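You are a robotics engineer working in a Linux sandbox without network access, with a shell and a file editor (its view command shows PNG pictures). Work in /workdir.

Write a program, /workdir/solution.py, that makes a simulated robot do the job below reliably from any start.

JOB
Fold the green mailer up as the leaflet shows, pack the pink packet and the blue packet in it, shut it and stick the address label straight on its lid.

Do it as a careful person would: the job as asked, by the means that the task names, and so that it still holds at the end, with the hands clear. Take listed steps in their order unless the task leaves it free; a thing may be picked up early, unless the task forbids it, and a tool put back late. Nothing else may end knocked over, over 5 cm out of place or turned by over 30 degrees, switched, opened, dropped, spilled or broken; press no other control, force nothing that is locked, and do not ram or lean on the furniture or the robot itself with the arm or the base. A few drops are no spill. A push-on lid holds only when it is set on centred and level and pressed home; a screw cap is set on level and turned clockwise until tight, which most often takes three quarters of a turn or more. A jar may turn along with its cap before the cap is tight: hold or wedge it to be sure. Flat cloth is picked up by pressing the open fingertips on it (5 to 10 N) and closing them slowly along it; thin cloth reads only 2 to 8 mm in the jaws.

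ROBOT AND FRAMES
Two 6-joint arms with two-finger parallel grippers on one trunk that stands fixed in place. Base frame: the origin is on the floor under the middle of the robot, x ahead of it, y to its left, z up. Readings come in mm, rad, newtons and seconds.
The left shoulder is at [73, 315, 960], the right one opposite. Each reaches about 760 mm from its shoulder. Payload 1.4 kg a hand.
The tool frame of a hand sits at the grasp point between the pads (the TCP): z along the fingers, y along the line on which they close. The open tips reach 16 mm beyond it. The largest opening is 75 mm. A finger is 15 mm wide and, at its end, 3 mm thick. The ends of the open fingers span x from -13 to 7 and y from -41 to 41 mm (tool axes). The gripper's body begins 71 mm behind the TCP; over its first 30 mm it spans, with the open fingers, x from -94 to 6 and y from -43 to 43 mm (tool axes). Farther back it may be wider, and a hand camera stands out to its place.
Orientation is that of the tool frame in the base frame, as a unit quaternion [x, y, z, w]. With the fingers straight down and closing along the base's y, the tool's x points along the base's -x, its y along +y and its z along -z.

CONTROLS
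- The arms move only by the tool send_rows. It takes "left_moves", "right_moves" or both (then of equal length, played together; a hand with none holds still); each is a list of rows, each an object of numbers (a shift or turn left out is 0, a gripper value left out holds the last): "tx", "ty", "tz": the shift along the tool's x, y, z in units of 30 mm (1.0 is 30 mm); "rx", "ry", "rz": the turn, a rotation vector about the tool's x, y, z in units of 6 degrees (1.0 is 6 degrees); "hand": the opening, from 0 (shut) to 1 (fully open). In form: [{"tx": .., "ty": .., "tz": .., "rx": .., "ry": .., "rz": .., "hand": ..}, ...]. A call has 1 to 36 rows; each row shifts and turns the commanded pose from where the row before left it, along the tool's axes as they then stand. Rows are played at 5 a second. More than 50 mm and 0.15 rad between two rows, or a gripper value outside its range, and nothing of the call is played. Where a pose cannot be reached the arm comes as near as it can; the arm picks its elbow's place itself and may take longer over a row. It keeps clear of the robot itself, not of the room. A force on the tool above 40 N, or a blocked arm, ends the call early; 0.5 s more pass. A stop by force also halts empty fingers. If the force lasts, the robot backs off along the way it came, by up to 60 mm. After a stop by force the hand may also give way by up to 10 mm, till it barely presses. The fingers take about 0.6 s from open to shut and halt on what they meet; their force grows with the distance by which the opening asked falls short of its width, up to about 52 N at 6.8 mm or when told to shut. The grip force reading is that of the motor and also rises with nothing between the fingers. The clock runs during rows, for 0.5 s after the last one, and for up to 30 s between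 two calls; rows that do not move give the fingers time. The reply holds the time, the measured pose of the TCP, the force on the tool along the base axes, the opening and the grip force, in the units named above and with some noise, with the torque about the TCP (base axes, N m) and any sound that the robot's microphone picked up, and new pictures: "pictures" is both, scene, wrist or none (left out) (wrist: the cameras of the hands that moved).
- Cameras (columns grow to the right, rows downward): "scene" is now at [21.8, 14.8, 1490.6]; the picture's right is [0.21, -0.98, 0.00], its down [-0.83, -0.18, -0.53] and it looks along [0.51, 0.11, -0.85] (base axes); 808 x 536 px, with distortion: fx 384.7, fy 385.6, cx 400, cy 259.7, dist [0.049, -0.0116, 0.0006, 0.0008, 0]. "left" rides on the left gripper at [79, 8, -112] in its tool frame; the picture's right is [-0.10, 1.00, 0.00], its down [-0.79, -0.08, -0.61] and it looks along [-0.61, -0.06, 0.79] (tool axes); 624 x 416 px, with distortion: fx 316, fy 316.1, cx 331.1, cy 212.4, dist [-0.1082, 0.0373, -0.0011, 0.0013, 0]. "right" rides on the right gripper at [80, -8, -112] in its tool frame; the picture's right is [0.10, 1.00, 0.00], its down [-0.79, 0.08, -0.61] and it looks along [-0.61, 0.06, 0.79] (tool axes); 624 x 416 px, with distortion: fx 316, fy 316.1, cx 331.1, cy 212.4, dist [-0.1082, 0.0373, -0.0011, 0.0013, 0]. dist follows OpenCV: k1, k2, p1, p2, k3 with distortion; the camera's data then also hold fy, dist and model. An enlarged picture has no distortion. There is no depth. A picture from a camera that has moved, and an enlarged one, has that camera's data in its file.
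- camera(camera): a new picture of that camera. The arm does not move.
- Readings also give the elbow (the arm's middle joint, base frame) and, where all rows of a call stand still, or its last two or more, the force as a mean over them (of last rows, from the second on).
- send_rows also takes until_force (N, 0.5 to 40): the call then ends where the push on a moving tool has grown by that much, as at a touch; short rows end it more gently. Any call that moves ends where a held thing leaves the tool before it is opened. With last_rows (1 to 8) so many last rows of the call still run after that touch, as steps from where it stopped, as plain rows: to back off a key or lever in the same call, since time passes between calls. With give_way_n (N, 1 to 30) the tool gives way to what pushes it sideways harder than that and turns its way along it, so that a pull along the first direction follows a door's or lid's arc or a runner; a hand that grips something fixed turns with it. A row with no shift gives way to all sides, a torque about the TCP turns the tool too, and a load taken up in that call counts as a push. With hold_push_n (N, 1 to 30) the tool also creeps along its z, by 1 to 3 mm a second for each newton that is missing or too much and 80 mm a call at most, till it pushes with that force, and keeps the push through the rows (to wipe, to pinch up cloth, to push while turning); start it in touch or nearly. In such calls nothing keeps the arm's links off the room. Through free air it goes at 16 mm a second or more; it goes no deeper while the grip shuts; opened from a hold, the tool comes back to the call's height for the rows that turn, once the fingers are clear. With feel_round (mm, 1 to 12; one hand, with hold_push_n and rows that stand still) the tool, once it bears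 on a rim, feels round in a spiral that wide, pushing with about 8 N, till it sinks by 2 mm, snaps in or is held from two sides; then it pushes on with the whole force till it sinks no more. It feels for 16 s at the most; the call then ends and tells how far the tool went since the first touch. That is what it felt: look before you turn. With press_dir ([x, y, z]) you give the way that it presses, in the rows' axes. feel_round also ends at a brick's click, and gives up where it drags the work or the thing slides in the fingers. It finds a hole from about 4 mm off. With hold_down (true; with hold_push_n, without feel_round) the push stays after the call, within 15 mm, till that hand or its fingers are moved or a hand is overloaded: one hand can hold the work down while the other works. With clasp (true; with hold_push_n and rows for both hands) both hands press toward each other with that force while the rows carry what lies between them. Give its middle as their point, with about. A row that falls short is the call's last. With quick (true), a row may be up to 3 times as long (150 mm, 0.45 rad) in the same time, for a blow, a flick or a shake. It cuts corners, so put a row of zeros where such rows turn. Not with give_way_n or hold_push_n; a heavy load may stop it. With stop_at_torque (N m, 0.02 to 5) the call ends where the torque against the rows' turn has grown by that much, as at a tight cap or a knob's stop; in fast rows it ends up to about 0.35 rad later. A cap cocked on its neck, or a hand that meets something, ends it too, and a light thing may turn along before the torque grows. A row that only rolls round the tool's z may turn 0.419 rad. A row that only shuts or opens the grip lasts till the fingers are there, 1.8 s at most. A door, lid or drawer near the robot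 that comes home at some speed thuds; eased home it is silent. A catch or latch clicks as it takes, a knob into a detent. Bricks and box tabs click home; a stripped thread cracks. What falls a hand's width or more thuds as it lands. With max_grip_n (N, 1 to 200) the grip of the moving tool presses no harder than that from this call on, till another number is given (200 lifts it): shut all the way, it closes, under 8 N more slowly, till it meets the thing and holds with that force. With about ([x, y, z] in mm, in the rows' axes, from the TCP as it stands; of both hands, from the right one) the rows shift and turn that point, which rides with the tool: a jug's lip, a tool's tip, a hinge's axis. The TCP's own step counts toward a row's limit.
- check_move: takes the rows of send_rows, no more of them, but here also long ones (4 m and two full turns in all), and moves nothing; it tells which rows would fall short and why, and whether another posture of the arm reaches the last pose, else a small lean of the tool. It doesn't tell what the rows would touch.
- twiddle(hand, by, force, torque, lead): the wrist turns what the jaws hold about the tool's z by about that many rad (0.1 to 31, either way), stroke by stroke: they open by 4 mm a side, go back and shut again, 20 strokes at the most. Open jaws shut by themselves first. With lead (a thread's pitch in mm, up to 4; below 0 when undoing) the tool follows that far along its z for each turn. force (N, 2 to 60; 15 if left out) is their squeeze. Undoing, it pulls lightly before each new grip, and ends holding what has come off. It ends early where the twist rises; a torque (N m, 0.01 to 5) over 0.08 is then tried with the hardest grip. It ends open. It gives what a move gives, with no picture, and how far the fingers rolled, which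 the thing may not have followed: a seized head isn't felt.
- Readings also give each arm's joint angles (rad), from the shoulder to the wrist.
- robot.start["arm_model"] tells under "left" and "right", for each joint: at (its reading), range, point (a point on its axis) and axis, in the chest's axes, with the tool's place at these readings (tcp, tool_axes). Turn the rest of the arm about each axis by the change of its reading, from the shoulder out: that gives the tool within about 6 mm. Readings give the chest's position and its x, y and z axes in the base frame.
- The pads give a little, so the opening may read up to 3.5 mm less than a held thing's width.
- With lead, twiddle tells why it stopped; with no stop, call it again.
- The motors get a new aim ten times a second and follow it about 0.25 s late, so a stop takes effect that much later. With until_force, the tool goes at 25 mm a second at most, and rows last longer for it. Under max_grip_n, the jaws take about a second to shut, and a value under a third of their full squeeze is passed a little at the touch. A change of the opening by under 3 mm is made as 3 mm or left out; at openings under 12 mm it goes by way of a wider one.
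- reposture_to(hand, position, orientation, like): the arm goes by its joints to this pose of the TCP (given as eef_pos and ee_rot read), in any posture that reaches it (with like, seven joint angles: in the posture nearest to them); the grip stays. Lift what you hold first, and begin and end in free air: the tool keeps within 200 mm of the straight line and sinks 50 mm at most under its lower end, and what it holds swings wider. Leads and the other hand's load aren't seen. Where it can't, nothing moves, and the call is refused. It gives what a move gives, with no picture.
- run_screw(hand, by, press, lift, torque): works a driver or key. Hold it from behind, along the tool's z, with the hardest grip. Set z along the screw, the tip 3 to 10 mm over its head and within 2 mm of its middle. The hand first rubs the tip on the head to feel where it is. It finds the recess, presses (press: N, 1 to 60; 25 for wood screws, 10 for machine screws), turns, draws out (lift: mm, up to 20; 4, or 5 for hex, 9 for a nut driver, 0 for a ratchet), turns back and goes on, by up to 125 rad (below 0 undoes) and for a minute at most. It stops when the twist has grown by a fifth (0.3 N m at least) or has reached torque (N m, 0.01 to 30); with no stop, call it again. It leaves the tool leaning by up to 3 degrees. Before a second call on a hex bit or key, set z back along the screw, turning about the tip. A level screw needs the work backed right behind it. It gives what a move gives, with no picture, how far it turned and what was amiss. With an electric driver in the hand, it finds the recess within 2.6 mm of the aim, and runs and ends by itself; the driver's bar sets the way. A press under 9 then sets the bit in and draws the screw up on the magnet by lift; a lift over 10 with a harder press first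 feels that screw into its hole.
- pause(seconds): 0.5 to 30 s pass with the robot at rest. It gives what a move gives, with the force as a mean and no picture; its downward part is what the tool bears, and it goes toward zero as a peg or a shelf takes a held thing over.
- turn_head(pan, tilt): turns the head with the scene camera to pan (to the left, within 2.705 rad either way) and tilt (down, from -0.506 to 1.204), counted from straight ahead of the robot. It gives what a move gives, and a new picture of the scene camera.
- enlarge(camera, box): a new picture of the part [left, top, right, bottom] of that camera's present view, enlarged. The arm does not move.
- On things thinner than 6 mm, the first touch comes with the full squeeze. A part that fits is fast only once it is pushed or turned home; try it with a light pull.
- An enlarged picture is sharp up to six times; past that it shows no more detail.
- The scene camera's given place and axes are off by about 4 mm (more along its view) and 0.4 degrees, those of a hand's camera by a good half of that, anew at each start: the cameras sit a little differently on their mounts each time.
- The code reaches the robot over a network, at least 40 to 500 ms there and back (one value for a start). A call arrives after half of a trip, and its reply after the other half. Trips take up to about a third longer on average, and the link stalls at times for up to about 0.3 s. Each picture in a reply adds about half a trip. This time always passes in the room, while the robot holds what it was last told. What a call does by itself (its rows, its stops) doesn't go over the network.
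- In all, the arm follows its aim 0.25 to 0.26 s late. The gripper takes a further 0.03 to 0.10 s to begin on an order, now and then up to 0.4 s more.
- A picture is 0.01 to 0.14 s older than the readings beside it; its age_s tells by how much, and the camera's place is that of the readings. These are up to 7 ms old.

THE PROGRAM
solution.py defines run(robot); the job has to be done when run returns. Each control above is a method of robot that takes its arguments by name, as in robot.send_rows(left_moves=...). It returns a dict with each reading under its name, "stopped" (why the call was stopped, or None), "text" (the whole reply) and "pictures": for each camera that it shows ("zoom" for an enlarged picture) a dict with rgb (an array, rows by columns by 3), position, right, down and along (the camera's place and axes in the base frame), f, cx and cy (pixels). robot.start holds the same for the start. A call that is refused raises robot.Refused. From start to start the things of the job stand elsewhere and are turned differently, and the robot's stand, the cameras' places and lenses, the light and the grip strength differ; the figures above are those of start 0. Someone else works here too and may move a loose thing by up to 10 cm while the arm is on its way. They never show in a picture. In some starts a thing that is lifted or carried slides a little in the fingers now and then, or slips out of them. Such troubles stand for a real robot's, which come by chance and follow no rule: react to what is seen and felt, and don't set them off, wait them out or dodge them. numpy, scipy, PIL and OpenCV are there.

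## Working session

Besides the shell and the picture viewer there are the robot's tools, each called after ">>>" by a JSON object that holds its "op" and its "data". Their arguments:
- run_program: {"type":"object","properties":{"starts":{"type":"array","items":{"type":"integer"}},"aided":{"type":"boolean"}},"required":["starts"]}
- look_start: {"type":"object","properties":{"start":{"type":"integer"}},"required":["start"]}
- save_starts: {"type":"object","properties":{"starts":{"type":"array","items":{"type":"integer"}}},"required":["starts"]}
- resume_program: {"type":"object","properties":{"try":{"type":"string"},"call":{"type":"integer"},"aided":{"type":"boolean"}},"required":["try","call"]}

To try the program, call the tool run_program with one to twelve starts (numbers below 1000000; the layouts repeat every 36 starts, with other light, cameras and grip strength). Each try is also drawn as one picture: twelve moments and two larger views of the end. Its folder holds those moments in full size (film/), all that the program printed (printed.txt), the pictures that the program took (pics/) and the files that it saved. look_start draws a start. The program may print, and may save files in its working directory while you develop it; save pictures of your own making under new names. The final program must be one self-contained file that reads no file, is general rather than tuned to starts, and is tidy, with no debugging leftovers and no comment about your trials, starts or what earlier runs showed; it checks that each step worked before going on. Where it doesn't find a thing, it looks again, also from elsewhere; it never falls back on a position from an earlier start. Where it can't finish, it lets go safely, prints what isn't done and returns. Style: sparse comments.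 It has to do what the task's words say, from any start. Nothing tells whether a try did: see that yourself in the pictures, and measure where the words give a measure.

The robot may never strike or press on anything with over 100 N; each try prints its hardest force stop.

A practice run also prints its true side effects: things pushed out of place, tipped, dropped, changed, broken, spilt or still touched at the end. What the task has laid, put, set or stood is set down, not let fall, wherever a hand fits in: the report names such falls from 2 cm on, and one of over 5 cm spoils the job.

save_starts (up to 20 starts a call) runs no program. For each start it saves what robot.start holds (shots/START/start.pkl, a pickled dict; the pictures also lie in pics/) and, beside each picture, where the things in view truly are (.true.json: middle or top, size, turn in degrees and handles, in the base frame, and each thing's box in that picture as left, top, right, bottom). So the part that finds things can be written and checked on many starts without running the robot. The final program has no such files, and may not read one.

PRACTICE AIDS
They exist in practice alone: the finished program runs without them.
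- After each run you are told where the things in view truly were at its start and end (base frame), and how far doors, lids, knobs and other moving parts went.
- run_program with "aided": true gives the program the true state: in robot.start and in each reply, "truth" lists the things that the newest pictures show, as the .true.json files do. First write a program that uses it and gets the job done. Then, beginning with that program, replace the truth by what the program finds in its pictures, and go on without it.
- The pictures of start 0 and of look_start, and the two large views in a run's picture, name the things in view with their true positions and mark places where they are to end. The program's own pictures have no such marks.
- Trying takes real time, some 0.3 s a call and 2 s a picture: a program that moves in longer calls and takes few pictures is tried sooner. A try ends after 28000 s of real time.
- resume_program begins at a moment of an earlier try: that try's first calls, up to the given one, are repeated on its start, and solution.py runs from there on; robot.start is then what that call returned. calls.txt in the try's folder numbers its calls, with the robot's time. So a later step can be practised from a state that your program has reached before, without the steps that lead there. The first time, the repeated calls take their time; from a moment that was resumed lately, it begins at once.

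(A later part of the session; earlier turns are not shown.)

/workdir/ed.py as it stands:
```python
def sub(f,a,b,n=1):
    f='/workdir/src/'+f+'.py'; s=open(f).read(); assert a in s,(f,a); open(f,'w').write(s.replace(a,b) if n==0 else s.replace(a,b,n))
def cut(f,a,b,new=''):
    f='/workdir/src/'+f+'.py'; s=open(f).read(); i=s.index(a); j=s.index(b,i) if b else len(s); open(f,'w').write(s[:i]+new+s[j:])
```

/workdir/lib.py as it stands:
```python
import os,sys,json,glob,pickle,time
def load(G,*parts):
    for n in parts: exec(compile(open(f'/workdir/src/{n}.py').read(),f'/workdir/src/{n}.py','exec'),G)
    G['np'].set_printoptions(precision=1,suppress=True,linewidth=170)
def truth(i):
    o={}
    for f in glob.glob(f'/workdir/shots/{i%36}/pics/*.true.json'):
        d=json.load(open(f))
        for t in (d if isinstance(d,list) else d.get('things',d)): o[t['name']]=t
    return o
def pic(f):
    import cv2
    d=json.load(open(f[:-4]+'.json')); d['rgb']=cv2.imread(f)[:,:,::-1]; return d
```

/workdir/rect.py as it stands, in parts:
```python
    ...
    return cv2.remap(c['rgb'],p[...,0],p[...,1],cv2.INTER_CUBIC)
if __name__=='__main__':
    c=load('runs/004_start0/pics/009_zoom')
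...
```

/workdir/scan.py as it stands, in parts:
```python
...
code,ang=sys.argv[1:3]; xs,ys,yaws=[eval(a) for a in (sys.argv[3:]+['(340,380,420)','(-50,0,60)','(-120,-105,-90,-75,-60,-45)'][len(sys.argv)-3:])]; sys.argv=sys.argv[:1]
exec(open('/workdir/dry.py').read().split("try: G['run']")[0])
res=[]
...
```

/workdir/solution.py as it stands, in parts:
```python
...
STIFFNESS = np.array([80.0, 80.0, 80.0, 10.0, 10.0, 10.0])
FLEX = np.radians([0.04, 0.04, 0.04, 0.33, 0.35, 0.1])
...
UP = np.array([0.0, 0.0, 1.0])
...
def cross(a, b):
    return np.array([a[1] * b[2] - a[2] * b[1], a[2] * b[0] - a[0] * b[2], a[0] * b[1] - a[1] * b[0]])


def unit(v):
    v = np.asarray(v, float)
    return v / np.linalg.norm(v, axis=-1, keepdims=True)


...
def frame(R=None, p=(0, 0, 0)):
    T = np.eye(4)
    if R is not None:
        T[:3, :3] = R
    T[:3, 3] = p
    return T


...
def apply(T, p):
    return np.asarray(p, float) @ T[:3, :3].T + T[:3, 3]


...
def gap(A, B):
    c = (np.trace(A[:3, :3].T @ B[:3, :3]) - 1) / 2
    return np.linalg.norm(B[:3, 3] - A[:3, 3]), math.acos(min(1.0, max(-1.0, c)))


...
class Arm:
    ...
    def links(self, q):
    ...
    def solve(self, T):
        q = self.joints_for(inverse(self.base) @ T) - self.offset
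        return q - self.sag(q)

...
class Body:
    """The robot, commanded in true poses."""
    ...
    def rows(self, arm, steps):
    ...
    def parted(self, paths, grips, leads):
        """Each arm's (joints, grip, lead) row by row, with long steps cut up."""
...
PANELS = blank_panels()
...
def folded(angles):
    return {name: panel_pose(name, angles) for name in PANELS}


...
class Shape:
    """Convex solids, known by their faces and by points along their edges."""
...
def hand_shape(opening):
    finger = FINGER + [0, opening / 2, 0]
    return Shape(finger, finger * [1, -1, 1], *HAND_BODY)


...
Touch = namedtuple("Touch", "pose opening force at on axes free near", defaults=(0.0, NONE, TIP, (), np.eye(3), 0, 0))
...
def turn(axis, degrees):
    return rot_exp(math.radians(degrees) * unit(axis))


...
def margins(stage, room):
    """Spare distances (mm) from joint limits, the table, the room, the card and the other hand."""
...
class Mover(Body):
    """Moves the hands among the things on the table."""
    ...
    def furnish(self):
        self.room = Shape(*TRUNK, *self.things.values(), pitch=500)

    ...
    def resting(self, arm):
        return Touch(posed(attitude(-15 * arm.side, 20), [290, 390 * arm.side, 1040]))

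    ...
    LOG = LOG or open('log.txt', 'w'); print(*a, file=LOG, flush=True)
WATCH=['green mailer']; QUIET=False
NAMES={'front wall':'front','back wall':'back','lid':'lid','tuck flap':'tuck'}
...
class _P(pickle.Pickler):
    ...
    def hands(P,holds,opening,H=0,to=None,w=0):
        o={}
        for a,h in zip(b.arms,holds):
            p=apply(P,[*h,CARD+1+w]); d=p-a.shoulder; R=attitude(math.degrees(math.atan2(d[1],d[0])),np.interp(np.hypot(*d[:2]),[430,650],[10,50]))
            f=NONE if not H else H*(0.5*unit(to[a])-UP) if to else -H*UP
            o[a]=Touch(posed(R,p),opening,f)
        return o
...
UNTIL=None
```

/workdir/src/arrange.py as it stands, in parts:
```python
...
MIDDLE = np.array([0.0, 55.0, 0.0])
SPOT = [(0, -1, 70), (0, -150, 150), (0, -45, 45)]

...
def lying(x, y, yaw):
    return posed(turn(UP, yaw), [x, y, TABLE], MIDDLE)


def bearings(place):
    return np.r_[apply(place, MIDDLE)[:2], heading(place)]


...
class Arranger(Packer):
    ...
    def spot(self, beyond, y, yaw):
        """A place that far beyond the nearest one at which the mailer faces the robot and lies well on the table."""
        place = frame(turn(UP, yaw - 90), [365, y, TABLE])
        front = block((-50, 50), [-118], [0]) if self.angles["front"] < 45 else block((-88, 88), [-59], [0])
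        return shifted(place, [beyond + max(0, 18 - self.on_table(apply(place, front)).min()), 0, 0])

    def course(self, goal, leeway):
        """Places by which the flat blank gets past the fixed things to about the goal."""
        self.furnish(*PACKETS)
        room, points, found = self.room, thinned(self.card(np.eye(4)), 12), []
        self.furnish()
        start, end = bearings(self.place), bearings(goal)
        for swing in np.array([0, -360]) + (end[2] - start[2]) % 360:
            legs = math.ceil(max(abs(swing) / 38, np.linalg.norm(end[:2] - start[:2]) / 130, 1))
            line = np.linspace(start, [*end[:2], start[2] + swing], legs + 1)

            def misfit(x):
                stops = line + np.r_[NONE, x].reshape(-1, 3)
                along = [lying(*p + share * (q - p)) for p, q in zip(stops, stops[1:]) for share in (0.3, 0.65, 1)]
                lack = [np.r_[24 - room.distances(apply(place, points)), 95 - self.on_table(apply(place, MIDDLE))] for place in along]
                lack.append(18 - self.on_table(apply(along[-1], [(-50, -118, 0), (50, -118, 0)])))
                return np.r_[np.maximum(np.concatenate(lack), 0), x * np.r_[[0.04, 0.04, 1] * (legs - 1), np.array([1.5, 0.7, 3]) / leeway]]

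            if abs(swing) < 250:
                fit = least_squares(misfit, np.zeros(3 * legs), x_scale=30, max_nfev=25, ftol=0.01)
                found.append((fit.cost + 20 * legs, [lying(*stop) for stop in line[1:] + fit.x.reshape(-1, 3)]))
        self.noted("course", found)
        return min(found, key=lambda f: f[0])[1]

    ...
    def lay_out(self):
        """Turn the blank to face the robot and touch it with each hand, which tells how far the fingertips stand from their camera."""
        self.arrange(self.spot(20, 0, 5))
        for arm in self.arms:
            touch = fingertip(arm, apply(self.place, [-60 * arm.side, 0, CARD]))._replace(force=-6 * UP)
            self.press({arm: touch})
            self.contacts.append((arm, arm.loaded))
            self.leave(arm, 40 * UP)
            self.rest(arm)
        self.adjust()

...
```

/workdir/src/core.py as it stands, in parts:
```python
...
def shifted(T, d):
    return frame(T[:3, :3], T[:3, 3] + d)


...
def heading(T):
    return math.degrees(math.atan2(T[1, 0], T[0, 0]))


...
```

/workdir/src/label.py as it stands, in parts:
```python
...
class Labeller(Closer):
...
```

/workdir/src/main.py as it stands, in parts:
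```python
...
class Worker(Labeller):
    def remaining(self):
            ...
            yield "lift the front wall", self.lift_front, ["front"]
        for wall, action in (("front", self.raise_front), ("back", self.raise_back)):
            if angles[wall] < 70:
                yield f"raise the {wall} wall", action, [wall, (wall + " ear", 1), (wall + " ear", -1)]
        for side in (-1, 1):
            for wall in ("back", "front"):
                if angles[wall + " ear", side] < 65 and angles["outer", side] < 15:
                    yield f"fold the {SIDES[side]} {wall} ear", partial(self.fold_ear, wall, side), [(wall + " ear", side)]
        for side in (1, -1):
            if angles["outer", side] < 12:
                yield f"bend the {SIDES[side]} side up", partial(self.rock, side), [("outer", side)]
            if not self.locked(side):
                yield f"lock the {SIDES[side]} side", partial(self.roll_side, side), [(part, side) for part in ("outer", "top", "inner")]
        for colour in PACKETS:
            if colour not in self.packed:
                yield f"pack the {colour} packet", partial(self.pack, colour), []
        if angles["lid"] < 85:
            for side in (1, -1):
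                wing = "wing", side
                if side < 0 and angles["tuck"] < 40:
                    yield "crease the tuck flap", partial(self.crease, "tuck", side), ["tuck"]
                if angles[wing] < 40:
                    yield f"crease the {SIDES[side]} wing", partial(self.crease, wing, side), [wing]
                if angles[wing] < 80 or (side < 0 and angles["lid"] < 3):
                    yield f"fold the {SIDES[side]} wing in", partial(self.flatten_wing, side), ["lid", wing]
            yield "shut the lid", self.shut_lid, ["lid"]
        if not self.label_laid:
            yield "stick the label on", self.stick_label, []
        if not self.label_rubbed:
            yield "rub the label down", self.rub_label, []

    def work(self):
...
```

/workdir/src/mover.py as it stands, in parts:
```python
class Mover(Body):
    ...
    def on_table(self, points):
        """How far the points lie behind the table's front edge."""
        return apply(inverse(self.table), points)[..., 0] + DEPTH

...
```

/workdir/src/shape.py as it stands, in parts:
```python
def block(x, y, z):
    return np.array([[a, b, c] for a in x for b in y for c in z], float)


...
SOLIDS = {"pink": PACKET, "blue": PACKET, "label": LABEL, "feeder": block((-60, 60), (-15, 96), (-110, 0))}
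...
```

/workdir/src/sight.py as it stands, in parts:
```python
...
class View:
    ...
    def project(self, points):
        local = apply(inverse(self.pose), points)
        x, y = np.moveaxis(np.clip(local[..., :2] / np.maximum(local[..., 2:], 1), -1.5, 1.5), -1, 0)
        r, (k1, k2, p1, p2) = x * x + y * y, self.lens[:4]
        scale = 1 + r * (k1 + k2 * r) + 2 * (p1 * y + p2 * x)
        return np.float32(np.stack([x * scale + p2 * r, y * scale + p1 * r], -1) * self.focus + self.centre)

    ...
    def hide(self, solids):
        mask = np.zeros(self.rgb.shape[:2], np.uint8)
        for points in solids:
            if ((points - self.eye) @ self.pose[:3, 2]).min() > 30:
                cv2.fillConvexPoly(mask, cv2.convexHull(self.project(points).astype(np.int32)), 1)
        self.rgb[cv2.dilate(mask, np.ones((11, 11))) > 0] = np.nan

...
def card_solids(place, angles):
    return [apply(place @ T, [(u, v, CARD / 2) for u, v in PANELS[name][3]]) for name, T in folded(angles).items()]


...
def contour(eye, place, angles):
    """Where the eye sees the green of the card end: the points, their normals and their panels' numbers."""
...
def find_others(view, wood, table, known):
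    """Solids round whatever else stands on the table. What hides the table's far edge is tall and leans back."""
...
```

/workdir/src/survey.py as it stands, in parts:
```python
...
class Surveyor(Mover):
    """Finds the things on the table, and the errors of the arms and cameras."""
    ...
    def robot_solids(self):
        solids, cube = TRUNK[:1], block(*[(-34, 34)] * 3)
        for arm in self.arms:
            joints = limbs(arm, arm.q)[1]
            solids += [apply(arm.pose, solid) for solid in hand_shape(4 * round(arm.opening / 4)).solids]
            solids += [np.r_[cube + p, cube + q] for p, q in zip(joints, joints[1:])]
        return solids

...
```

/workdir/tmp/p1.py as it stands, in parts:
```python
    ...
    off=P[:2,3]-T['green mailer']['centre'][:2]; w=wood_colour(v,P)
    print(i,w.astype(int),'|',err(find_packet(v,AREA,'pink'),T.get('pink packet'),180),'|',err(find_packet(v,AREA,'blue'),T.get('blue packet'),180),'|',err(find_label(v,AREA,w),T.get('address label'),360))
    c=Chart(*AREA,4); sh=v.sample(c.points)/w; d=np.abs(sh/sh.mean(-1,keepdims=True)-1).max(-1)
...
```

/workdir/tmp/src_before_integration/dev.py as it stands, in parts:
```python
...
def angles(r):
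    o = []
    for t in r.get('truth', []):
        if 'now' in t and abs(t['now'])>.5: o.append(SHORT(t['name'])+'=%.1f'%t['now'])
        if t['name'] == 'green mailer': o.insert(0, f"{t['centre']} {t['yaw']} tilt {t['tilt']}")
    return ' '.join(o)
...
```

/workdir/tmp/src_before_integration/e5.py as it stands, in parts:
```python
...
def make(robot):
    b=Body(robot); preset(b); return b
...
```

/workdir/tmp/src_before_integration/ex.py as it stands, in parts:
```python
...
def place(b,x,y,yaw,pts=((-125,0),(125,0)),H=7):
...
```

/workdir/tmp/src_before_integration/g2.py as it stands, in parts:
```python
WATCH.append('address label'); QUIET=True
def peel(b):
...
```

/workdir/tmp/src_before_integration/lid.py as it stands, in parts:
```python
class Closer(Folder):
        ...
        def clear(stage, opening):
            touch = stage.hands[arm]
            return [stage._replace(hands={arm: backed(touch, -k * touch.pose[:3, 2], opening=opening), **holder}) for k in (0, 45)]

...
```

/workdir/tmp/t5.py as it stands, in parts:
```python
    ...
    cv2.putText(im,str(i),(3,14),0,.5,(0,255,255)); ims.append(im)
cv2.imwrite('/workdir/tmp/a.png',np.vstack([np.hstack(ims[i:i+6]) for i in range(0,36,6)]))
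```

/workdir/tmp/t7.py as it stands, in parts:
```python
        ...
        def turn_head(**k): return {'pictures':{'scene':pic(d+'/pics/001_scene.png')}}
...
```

```bash
cd /workdir; cat > src/dev3.py <<'EOF'
import os, pickle, sys, io, zlib, time, glob, traceback
np.set_printoptions(precision=1, suppress=True, linewidth=190)
LOG=None; DRY=False; T0=time.time(); NSNAP=[0]; TRUTH={}
def log(*a):
    global LOG
    LOG = LOG or open('log.txt', 'w'); _print(*a, file=LOG, flush=True)
_print=print
NAMES={'front wall':'front','back wall':'back','lid':'lid','tuck flap':'tuck'}
for _w,_s in(('right',1),('left',-1)):
    for _a,_b in(('front ear',)*2,('back ear',)*2,('lid wing','wing'),('outer wall','outer'),('wall top','top'),('inner wall','inner')): NAMES[f'{_w} {_a}']=(_b,_s)
def short(k): return k if isinstance(k,str) else 'LR'[k[1]>0]+''.join(w[0] for w in k[0].split())
def true_angles(): return {v:TRUTH['green mailer '+k]['now'] for k,v in NAMES.items() if 'green mailer '+k in TRUTH}
def where(n):
    t=TRUTH.get(n); return f"{[round(c) for c in t['centre']]} {t['yaw']:.0f}"+(f" tilt {t['tilt']}" if t.get('tilt') else '') if t else '-'
def mine(T): return f"{[round(c) for c in T[:3,3]]} {heading(T):.0f}"
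def told(est=None):
    o=[]
    for k,v in sorted(true_angles().items(),key=lambda kv:short(kv[0])):
        off=est is not None and abs(est[k]-v)>3.5
        if off or abs(v)>1.5 and abs(v-90)>3: o.append('%s=%.0f'%(short(k),v)+('(%.0f)'%est[k] if off else ''))
    return ' '.join(o)
def save(tag,rgb,pts=()):
    im=np.nan_to_num(rgb)[:,:,::-1].astype(np.uint8).copy()
    for p in pts: cv2.circle(im,tuple(int(round(k)) for k in p),1,(0,0,255))
    cv2.imwrite(f's{NSNAP[0]:03d}_{tag}.jpg',im); NSNAP[0]+=1; return 's%03d'%(NSNAP[0]-1)
def snap(b,tag,cam='scene'):
    if cam=='scene':
        x,y=b.wide.project(apply(b.place,[0,20,50])); r=b.robot.enlarge(camera=cam,box=[int(x-150),int(y-110),int(x+150),int(y+90)]); cam='zoom'
    else: r=b.robot.camera(camera=cam)
    log('*',save(tag,r['pictures'][cam]['rgb']),tag,where('green mailer'),told(),'open',[a.opening for a in b.arms]); return r
def trace(b,arm,t,miss,extra): log('    ',arm.name[0],'miss',miss,'F',t.axes@t.force,'extra',extra[:t.free],'read',-t.axes@arm.force)
def worst(make,settings,room):
    w={}
    for i,st in enumerate(make(*settings)):
        for k,v in margins(st,room).items():
            if v<float(os.environ.get("SHOW",6)) and v<w.get(k,(99,))[0]: w[k]=(round(v),i)
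    return w
def planned(b,what,make,s):
    w=worst(make,s,b.room); log('  plan',what,np.array(s).round().astype(int).tolist(),w); b.drawn(what,make(*s))
    for a in b.arms:
        m,i=w.get(a.name+' joints',(9,0))
        if m<0: log('    joints',a.name,np.round(a.solve(make(*s)[i].hands[a].pose),2).tolist())
class Until(BaseException): pass
def noted(b,what,*a):
    if what=='route':
        if a[1]>12: log('  route',a[0].name,'%.0f'%a[1],[int(i) for i in a[2]])
    elif what in('find','hover'):
        n,v,T,sc=a; k=n.split()[0]; log(' ',what,save(what,v.rgb,v.project(apply(T,Shape(SOLIDS[k],pitch=8).points))),n,mine(T),'%.2f'%sc,'true',where('address label' if k=='label' else k+' packet'))
    elif what in('look','glance'):
        v,F=a; log(' ',what,save(what,v.rgb,v.project(contour(v.eye,F.place,F.angles)[0])),F.agreed,F.missed,mine(F.place),'true',where('green mailer'),told(F.angles))
    elif what=='sighting':
        v,F=a; d=gap(F.place,b.place); log('     sight',save(what,v.rgb,v.project(contour(v.eye,F.place,F.angles)[0])),F.agreed,F.missed,'%.1f %.1f'%(d[0],np.degrees(d[1])))
    elif what=='adjusted': r=a[0][len(b.errors):].reshape(-1,6); log('  adjusted max %.1f'%np.abs(b.errors).max(),'rms',np.sqrt((r**2).mean(1)))
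    elif what=='course': log('  course',[(round(c),[bearings(p).round().astype(int).tolist() for p in ps]) for c,ps in sorted(a[0],key=lambda f:f[0])][:1])
    elif what=='failed': log('FAILED',a[0]); b.snap('failed')
    elif what=='step':
        b.nstep=getattr(b,'nstep',-1)+1; checkpoint(b,a[0])
        if UNTIL and UNTIL in a[0]: raise Until
    else: log(' ',what,*[np.round(x) if not isinstance(x,str) else x for x in a])
Mover.snap=snap; Mover.trace=trace; Mover.planned=planned; Mover.noted=noted; Mover.drawn=lambda *a:None
_take=Body.take
def take(self,reply):
    odd=[l for l in reply['text'].split('\n') if not l.startswith(('t:','left_','right_','chest','head pan','taken')) and not('joints allow' in l and '[0.0, 0.0]' not in l and '[0.0, -0.0]' not in l) and 'times;' not in l]
    if odd and reply.get('t'): log('!!',reply.get('t'),' | '.join(odd)[:300])
    return _take(self,reply)
Body.take=take
class Counted:
    def __init__(self,robot,n=0): self._r,self._n=robot,n; self.start,self.Refused=robot.start,robot.Refused
    def __getattr__(self,name):
        f=getattr(self._r,name)
        def call(**k):
            if os.path.exists('/workdir/tmp/STOP') or time.time()-T0>LIMIT: raise Until
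            self._n+=1; r=f(**k)
            if r.get('pictures') and r.get('truth'): TRUTH.clear(); TRUTH.update({t['name']:t for t in r['truth']})
            return r
        return call
class _P(pickle.Pickler):
    def persistent_id(self,o):
        if isinstance(o,Counted): return 'robot'
        if isinstance(o,type) and globals().get(o.__name__) is o and o.__module__ in(Body.__module__,Touch.__module__): return o.__name__
def checkpoint(b,name):
    f=io.BytesIO(); keep=b.reply,b.wide.rgb; b.reply={k:v for k,v in b.reply.items() if k!='pictures'}; b.seen=None; b.wide.rgb=np.zeros(b.wide.rgb.shape,bool)
    _P(f).dump(b); b.reply,b.wide.rgb=keep
    pickle.dump((b.robot._n,zlib.compress(f.getvalue())),open(f'ck_{b.nstep}.pkl','wb'))
    log('==',b.nstep,name,'| call',b.robot._n,'t',b.reply.get('t'),'real %.0f cpu %.0f'%(time.time()-T0,time.process_time()))
def restore(robot,path):
    n,blob=pickle.load(open(path,'rb')); robot=Counted(robot,n)
    class U(pickle.Unpickler):
        def persistent_load(self,k): return robot if k=='robot' else globals()[k]
    b=U(io.BytesIO(zlib.decompress(blob))).load(); b.nstep-=1; return b
def fix(b): pass
def run(robot):
    globals()['print']=lambda *a:None
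    try:
        if RESUME:
            S=os.getcwd().split('start')[1]; r,k=RESUME.get(S) or RESUME['']; b=restore(robot,glob.glob(f'/workdir/runs/{r:03d}_start{S}/ck_{k}.pkl')[0]); fix(b)
        else: b=Worker(Counted(robot))
        b.work(); log('DONE t',b.reply.get('t'),'real %.0f cpu %.0f'%(time.time()-T0,time.process_time())); b.snap('done'); log(*[n+' '+where(n) for n in('address label','pink packet','blue packet')])
    except Until: log('UNTIL')
    except Failed as e: log('GAVE UP',e)
    except Exception: log('CRASH',traceback.format_exc()[-1500:])
    if not DRY: robot.turn_head(pan=2.5,tilt=0)
EOF
cat > build.py <<'EOF'
"""build.py [extra parts] [@RUN[.start]:checkpoint ...] [-until] [limit=SECONDS]"""
import sys,glob,pickle
MAIN='core blank shape plan sight mover survey pack arrange fold lid label main'.split()
A=sys.argv[1:]; parts=MAIN+['dev3']+[a for a in A if a[0] not in '@-' and '=' not in a]; until=[a[1:] for a in A if a[0]=='-']; R={}
opt=dict(a.split('=') for a in A if '=' in a)
for a in A:
    if a[0]=='@':
        run,ck=a[1:].split(':'); run,_,start=run.partition('.'); d=glob.glob(f'/workdir/runs/{int(run):03d}_start{start or "*"}')[0]
        R[start]=(int(run),ck); print('resume',d,'call',pickle.load(open(f'{d}/ck_{ck}.pkl','rb'))[0])
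s='\n\n'.join(open(f'/workdir/src/{n}.py').read() for n in parts)+f'\nRESUME={R!r}\nUNTIL={until[0] if until else None!r}\nLIMIT={opt.get("limit",6000)}\n'
open(opt.get('out','/workdir/solution.py'),'w').write(s)
EOF
cat > dry.py <<'EOF'
"""dry.py LAYOUT [words]: runs the job on a kinematic stand-in; draws the planned stages whose title has one of the words."""
import sys,pickle,os,time
os.environ['OMP_NUM_THREADS']=os.environ['OPENBLAS_NUM_THREADS']='1'
sys.path.insert(0,'/workdir')
from lib import load,truth
load(globals(),*'core blank shape plan sight mover survey pack arrange fold lid label main dev3'.split())
cv2.setNumThreads(1)
RESUME={}; UNTIL=os.environ.get('UNTIL'); LIMIT=1e9; DRY=True; log=print; SHOTS=[]; WORDS=sys.argv[2:]
def draw(b,st,tag):
    polys=[]
    for n,T in folded(st.angles).items():
        o=np.array(PANELS[n][3],float); polys.append((apply(st.place@T,np.c_[o,np.full(len(o),1.5)]),(70,170,70)))
    sol=[(apply(t.pose,V),(200,140,90) if a.side>0 else (90,140,220)) for a,t in st.hands.items() for V in hand_shape(t.opening).solids]+[(V,(170,170,170)) for V in b.room.solids[4:] if V[:,2].max()<900]
    for V,col in sol:
        h=ConvexHull(V)
        for s,e in zip(h.simplices,h.equations): polys.append((V[s],tuple(float(c*(.65+.35*e[:3]@[-.4,.3,.85])) for c in col)))
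    ims=[]; u=unit(st.place[:3,0]*[1,1,0]); v=np.cross(UP,u)
    for right,up in((u,v),(u,UP),(v,UP)):
        near=np.cross(right,up); im=np.full((250,310,3),245,np.uint8); c=st.place[:3,3]+30*v+[0,0,110]
        for V,col in sorted(polys,key=lambda p:(p[0]@near).mean()):
            p=np.c_[155+(V-c)@right*.6,150-(V-c)@up*.6].round().astype(np.int32); cv2.fillPoly(im,[p],col)
            if len(V)>3: cv2.polylines(im,[p],True,(0,70,0),1)
        ims.append(im)
    cv2.putText(ims[0],tag,(4,16),0,.5,(0,0,0)); SHOTS.append(np.vstack(ims))
def drawn(b,what,stages):
    if any(w in what for w in WORDS):
        for st in stages: draw(b,st,what)
ROWS=[0]
class Any(float):
    def __lt__(a,b): return b!=55
    def __gt__(a,b): return True
def play(self,paths,grips=None,leads=None,**o):
    st=self.parted(paths,grips or{},leads or{}); n=len(next(iter(st.values()))); ROWS[0]+=n*.2+.8
    for a in paths:
        for r in self.rows(a,st[a]):
            d=30*np.linalg.norm([r['tx'],r['ty'],r['tz']]); t=np.radians(6)*np.linalg.norm([r['rx'],r['ry'],r['rz']])
            if d>49 or t>.147: print('ROW TOO LONG',d,t)
        a.q=a.aim+FLEX*a.lead/(1/STIFFNESS+FLEX); a.opening=Any(); a.read=a.links(a.q)[0]
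    return True
class Fake:
    class Refused(Exception): pass
    def __init__(s,i): s.start=pickle.load(open(f'/workdir/shots/{i%36}/start.pkl','rb'))
    def __getattr__(s,n): return lambda **k:s.start
def calibrate(b):
    t=truth(LAYOUT); P=lambda n,z:frame(turn(UP,t[n]['yaw']),[*t[n]['centre'][:2],z])
    b.place=P('green mailer',740); b.loose={c:P(c+' packet',749) for c in PACKETS if c+' packet' in t}
    for c in PACKETS: b.loose.setdefault(c,b.table@frame(None,[-400-100*(c=='pink'),-120,9]))
    b.loose['label']=b.loose['feeder']=P('address label',815) if 'address label' in t else b.table@frame(turn(UP,-90),[-330,-900,75])
    if not all(n in t for n in('address label','pink packet','blue packet')): print('GUESSED',[n for n in('address label','pink packet','blue packet') if n not in t])
    v=b.wide; v.hide(b.robot_solids())
    b.others=list(find_others(v,b.wood,b.table,card_solids(b.place,b.angles)+[apply(T,SOLIDS[n]) for n,T in b.loose.items()]))
    b.furnish(); b.sightings=[1]
    for a in b.arms: b.play({a:[a.solve(b.resting(a).pose)]})
    print('others',[np.r_[o.min(0),o.max(0)].round().astype(int).tolist() for o in b.others],{n:mine(T) for n,T in b.loose.items()})
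Body.play=play; Body.settle=lambda *a,**k:None; Mover.drawn=drawn; Surveyor.calibrate=calibrate
Mover.trace=Mover.snap=Surveyor.glance=Surveyor.adjust=Surveyor.hand_view=lambda *a,**k:None
def look(b,*c): b.place=lying(*bearings(b.place))
Surveyor.look=look; Surveyor.find=lambda b,n:b.loose[n]
match=lambda v,c,pose,*a:(pose,1)
Labeller.label_at=lambda b,g:g if b.label_taken else None
_noted=noted
Mover.noted=lambda b,what,*a:None if what=='hover' else _noted(b,what,*a)
checkpoint=lambda b,n:print('==',n,mine(b.place),'%.0f s cpu %.0f'%(ROWS[0],time.process_time()))
def fail(b,what,*a):
    if what=='failed' and not os.environ.get('GO'): raise Until(a[0])
    if what!='hover': _noted(b,what,*a)
Mover.noted=fail
if __name__=='__main__':
    LAYOUT=int(sys.argv[1])
    try: b=Worker(Fake(LAYOUT)); b.work(); print('DONE %.0f s cpu %.0f'%(ROWS[0],time.process_time()))
    except Until as e: print('STOPPED',e)
    finally:
        if SHOTS: cv2.imwrite('/workdir/tmp/a.png',np.hstack(SHOTS[-5:]))
EOF
time python3 dry.py 25 2>&1 | cut -c1-220
```

```text
== find the things [0, 0, 0] 0 0 s cpu 0
others [[688, 92, 690, 938, 254, 1010], [668, -800, 690, 962, -646, 1010], [736, -184, 690, 950, -98, 1010]] {'pink': '[367, 291, 749] -114', 'blue': '[596, 221, 749] 99', 'label': '[543, -362, 815] -86', 'feeder': '[543
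== lay the blank out [390, -9, 740] -90 5 s cpu 0
  course [(21, [[496, -10, -88]])]
  plan carry the blue packet [-1, 180, 0, 25, 1] {}
  plan slide the blank [7, 1, 0, 0, 0, 0, 0, 0] {}
  course [(21, [[495, -12, -88]])]
== lift the front wall [433, -12, 740] -88 72 s cpu 1
  plan lift the front wall [1, 46, 13] {}
== raise the front wall [433, -12, 740] -88 94 s cpu 2
  plan raise the front wall [42, 21, -32, 41, 18, 74] {}
== raise the back wall [433, -12, 740] -88 139 s cpu 2
  plan raise the back wall [-5, 32, 14, 96, 30, 7, 30, 185, 14] {'left joints': (4, 6)}
  plan break the back crease [38, 11, 65] {}
Could not raise the back wall: the left arm does not reach (joints [0.27, 1.36, 0.35, 1.42, 0.88, -0.9]).
STOPPED the left arm does not reach (joints [0.27, 1.36, 0.35, 1.42, 0.88, -0.9])
real	0m5.737s
user	0m5.602s
sys	0m0.057s
```

```bash
cd /workdir; python3 - <<'EOF'
from ed import *
cut('arrange','        front = block((-50, 50), [-118]','    def course(','''        return shifted(place, [beyond + max(0, 18 - self.on_table(apply(place, FRONT)).min()), 0, 0])

''')
sub('arrange','[(-50, -118, 0), (50, -118, 0)]','FRONT')
sub('arrange','SPOT = [','FRONT = [(-88, -59, 0), (88, -59, 0)]\nSPOT = [')
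sub('arrange','self.spot(20, 0, 5)','self.spot(5, 0, 5)')
EOF
python3 - <<'EOF'
s=open('/workdir/dry.py').read()
a=s.index("    v=b.wide; v.hide"); b=s.index("    b.furnish(); b.sightings")
s=s[:a]+'''    b.table=pickle.load(open('/workdir/tmp/tables.pkl','rb'))[LAYOUT]
    tall=lambda x,y:apply(b.table,np.r_[block((x,-25),y,(-50,0)),block((x+70,45),y,[270])])
    b.others=[tall(-265,(-535 if LAYOUT==10 else -455,-25)),tall(-220,(-1500,-1160)),apply(b.table,block((-420,-320),(-1200,-1070),(-50,35)))]
'''+s[b:]
s=s.replace("    print('others',[np.r_[o.min(0),o.max(0)].round().astype(int).tolist() for o in b.others],{n:mine(T) for n,T in b.loose.items()})","    print('table',mine(b.table),{n:mine(T) for n,T in b.loose.items() if n!='label'})")
s=s.replace("raise Until(a[0])","raise Until(str(a[0])+' '+' '.join(f'{f.name}:{f.lineno}' for f in traceback.extract_tb(a[0].__traceback__)[1:]))")
s=s.replace("    b.place=P('green","    b.table=pickle.load(open('/workdir/tmp/tables.pkl','rb'))[LAYOUT]\n    b.place=P('green")
open('/workdir/dry.py','w').write(s)
EOF
time python3 dry.py 25 2>&1 | cut -c1-220
```

```text
== find the things [0, 0, 0] 0 0 s cpu 0
table [890, 552, 740] 1 {'pink': '[367, 291, 749] -114', 'blue': '[596, 221, 749] 99', 'feeder': '[543, -362, 815] -86'}
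== lay the blank out [390, -9, 740] -90 5 s cpu 0
  course [(21, [[425, -12, -88]])]
  plan carry the blue packet [-1, 180, 0, 27, 0] {'left room': (-6, 1)}
Could not lay the blank out: there is no room to carry the blue packet.
STOPPED there is no room to carry the blue packet lay_out:136 arrange:124 clear_way:85 carry:36 plan:40 approved:36
real	0m1.646s
user	0m1.583s
sys	0m0.052s
```

```bash
cd /workdir; sed -i 's/tall(-265,/tall(-215,/' dry.py; time python3 dry.py 25 2>&1 | cut -c1-220
```

```text
== find the things [0, 0, 0] 0 0 s cpu 0
table [890, 552, 740] 1 {'pink': '[367, 291, 749] -114', 'blue': '[596, 221, 749] 99', 'feeder': '[543, -362, 815] -86'}
== lay the blank out [390, -9, 740] -90 5 s cpu 0
  course [(20, [[425, 2, -86]])]
  plan carry the blue packet [-1, 180, 0, 25, 1] {}
  plan slide the blank [6, 1, 0, 0, 0, 0, 0, 0] {}
  course [(20, [[425, 5, -85]])]
== lift the front wall [373, -3, 740] -86 72 s cpu 1
  plan lift the front wall [1, 45, 0] {}
== raise the front wall [373, -3, 740] -86 95 s cpu 1
  elsewhere raise the front wall -6.0 8.0 [  8. -12.  10.]
  course [(20, [[433, -3, -80]])]
  plan slide the blank [6, 1, 0, 0, 0, 0, 0, 0] {}
  course [(21, [[433, -3, -80]])]
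  plan raise the front wall [37, 38, -25, 41, 18, 109] {}
== raise the back wall [378, -11, 740] -81 159 s cpu 4
  plan raise the back wall [-5, 29, 2, 80, 20, 4, 28, 186, 14] {'left joints': (4, 6)}
  plan break the back crease [41, 14, 57] {}
== fold the left back ear [378, -11, 740] -81 226 s cpu 8
  plan fold an ear [54, -31, -26, -30, 25, 29, -9, 64] {'left fingers': (5, 1)}
== fold the left front ear [378, -11, 740] -81 264 s cpu 11
  plan fold an ear [38, 7, -68, -7, 19, 35, -1, 98] {}
== fold the right back ear [378, -11, 740] -81 304 s cpu 14
  plan fold an ear [39, -8, -98, -17, 19, 34, 1, 92] {'right fingers': (5, 4)}
== fold the right front ear [378, -11, 740] -81 345 s cpu 17
  plan fold an ear [38, 8, -78, -9, 18, 33, 1, 84] {}
== bend the right side up [378, -11, 740] -81 384 s cpu 20
  plan tip the box [3, -7] {}
== lock the right side [378, -11, 740] -81 404 s cpu 21
  plan roll a side wall [-8, -22, 21, 36, 1, 89] {}
Could not lock the right side: the tabs of a side wall did not click.
STOPPED the tabs of a side wall did not click roll_side:247 lock_side:281
real	0m22.059s
user	0m22.014s
sys	0m0.036s
```

```bash
cd /workdir; sed -i 's/^Body.play=play;/Body.clicks=property(lambda s:1,lambda s,v:None); Body.play=play;/' dry.py; time python3 dry.py 25 2>&1 | cut -c1-220 | tail -n +28
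```

```text
  plan tip the box [3, -7] {}
== lock the right side [378, -11, 740] -81 404 s cpu 20
  plan roll a side wall [-8, -22, 21, 36, 1, 89] {}
== bend the left side up [378, -11, 740] -81 458 s cpu 22
  plan tip the box [5, -6] {}
== lock the left side [378, -11, 740] -81 479 s cpu 22
  plan roll a side wall [-11, -13, -3, 44, 0, 89] {}
== pack the pink packet [378, -11, 740] -81 533 s cpu 24
  plan carry the pink packet [-1, 180, 0, 21, 10, 4, 32] {}
== pack the blue packet [378, -11, 740] -81 561 s cpu 24
  plan carry the blue packet [-1, 0, 0, 22, 11, 6, 32] {}
== crease the right wing [378, -11, 740] -81 589 s cpu 24
  plan crease a flap of the lid [0, 7, -19, 19, 34, 103, 190, 41, 0] {}
== fold the right wing in [386, 7, 740] -109 626 s cpu 25
  plan flatten a wing [6, 55, -11, 10, 30, 45, 183, 3] {}
== crease the tuck flap [381, 55, 740] -101 666 s cpu 25
  plan crease a flap of the lid [4, 15, 44, 12, 38, 39, 270, 39, 0] {}
== crease the left wing [407, 15, 740] -46 706 s cpu 26
  plan crease a flap of the lid [1, 15, -4, 13, 45, 105, 186, 13, 21] {'right joints': (6, 0), 'hands': (-4, 3)}
Could not crease the left wing: there is no room to crease a flap of the lid.
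STOPPED there is no room to crease a flap of the lid crease:35 present:12 plan:40 approved:36
real	0m27.903s
user	0m27.861s
sys	0m0.036s
```

```bash
cd /workdir; python3 - <<'EOF'
from ed import *
cut('main','''            for side in (1, -1):
                wing = "wing", side''','''            yield "shut the lid"''','''            for side in (1, -1):
                if angles["wing", side] < 40:
                    yield f"crease the {SIDES[side]} wing", partial(self.crease, ("wing", side), side), [("wing", side)]
            if angles["tuck"] < 40:
                yield "crease the tuck flap", partial(self.crease, "tuck", -1), ["tuck"]
            for side in (1, -1):
                if angles["wing", side] < 80 or (side < 0 and angles["lid"] < 3):
                    yield f"fold the {SIDES[side]} wing in", partial(self.flatten_wing, side), ["lid", ("wing", side)]
''')
EOF
time python3 dry.py 25 2>&1 | cut -c1-220 | tail -n +39
```

```text
== crease the right wing [378, -11, 740] -81 589 s cpu 24
  plan crease a flap of the lid [0, 7, -19, 19, 34, 103, 190, 41, 0] {}
== crease the left wing [386, 7, 740] -109 626 s cpu 25
  plan crease a flap of the lid [0, 0, 15, 15, 40, 103, 193, 42, 0] {}
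== crease the tuck flap [379, 0, 740] -75 662 s cpu 26
  plan crease a flap of the lid [2, -6, 39, 13, 42, 44, 271, 44, 0] {}
== fold the right wing in [403, -6, 740] -51 699 s cpu 27
  plan flatten a wing [6, 55, -11, 10, 30, 45, 183, 3] {}
== fold the left wing in [381, 55, 740] -101 739 s cpu 28
  plan flatten a wing [34, -150, 5, 10, 30, 48, 176, 7] {}
  plan let the lid go [25, -58, 4] {}
== shut the lid [390, -58, 740] -86 788 s cpu 29
  plan shut the lid [21, 9, -38, 52, 15, 54] {}
== stick the label on [390, -58, 740] -86 835 s cpu 30
  plan stick the label on [-1, 10, 14, 45, 40, 3, 75] {}
== rub the label down [390, -58, 740] -86 886 s cpu 30
  plan rub the label down [35, 0, 90] {}
DONE 917 s cpu 31
real	0m30.629s
user	0m30.578s
sys	0m0.044s
```

```bash
cd /workdir; rm -f tmp/STOP; python3 build.py "-raise the back wall" limit=1500
```

```text
(no output)
```

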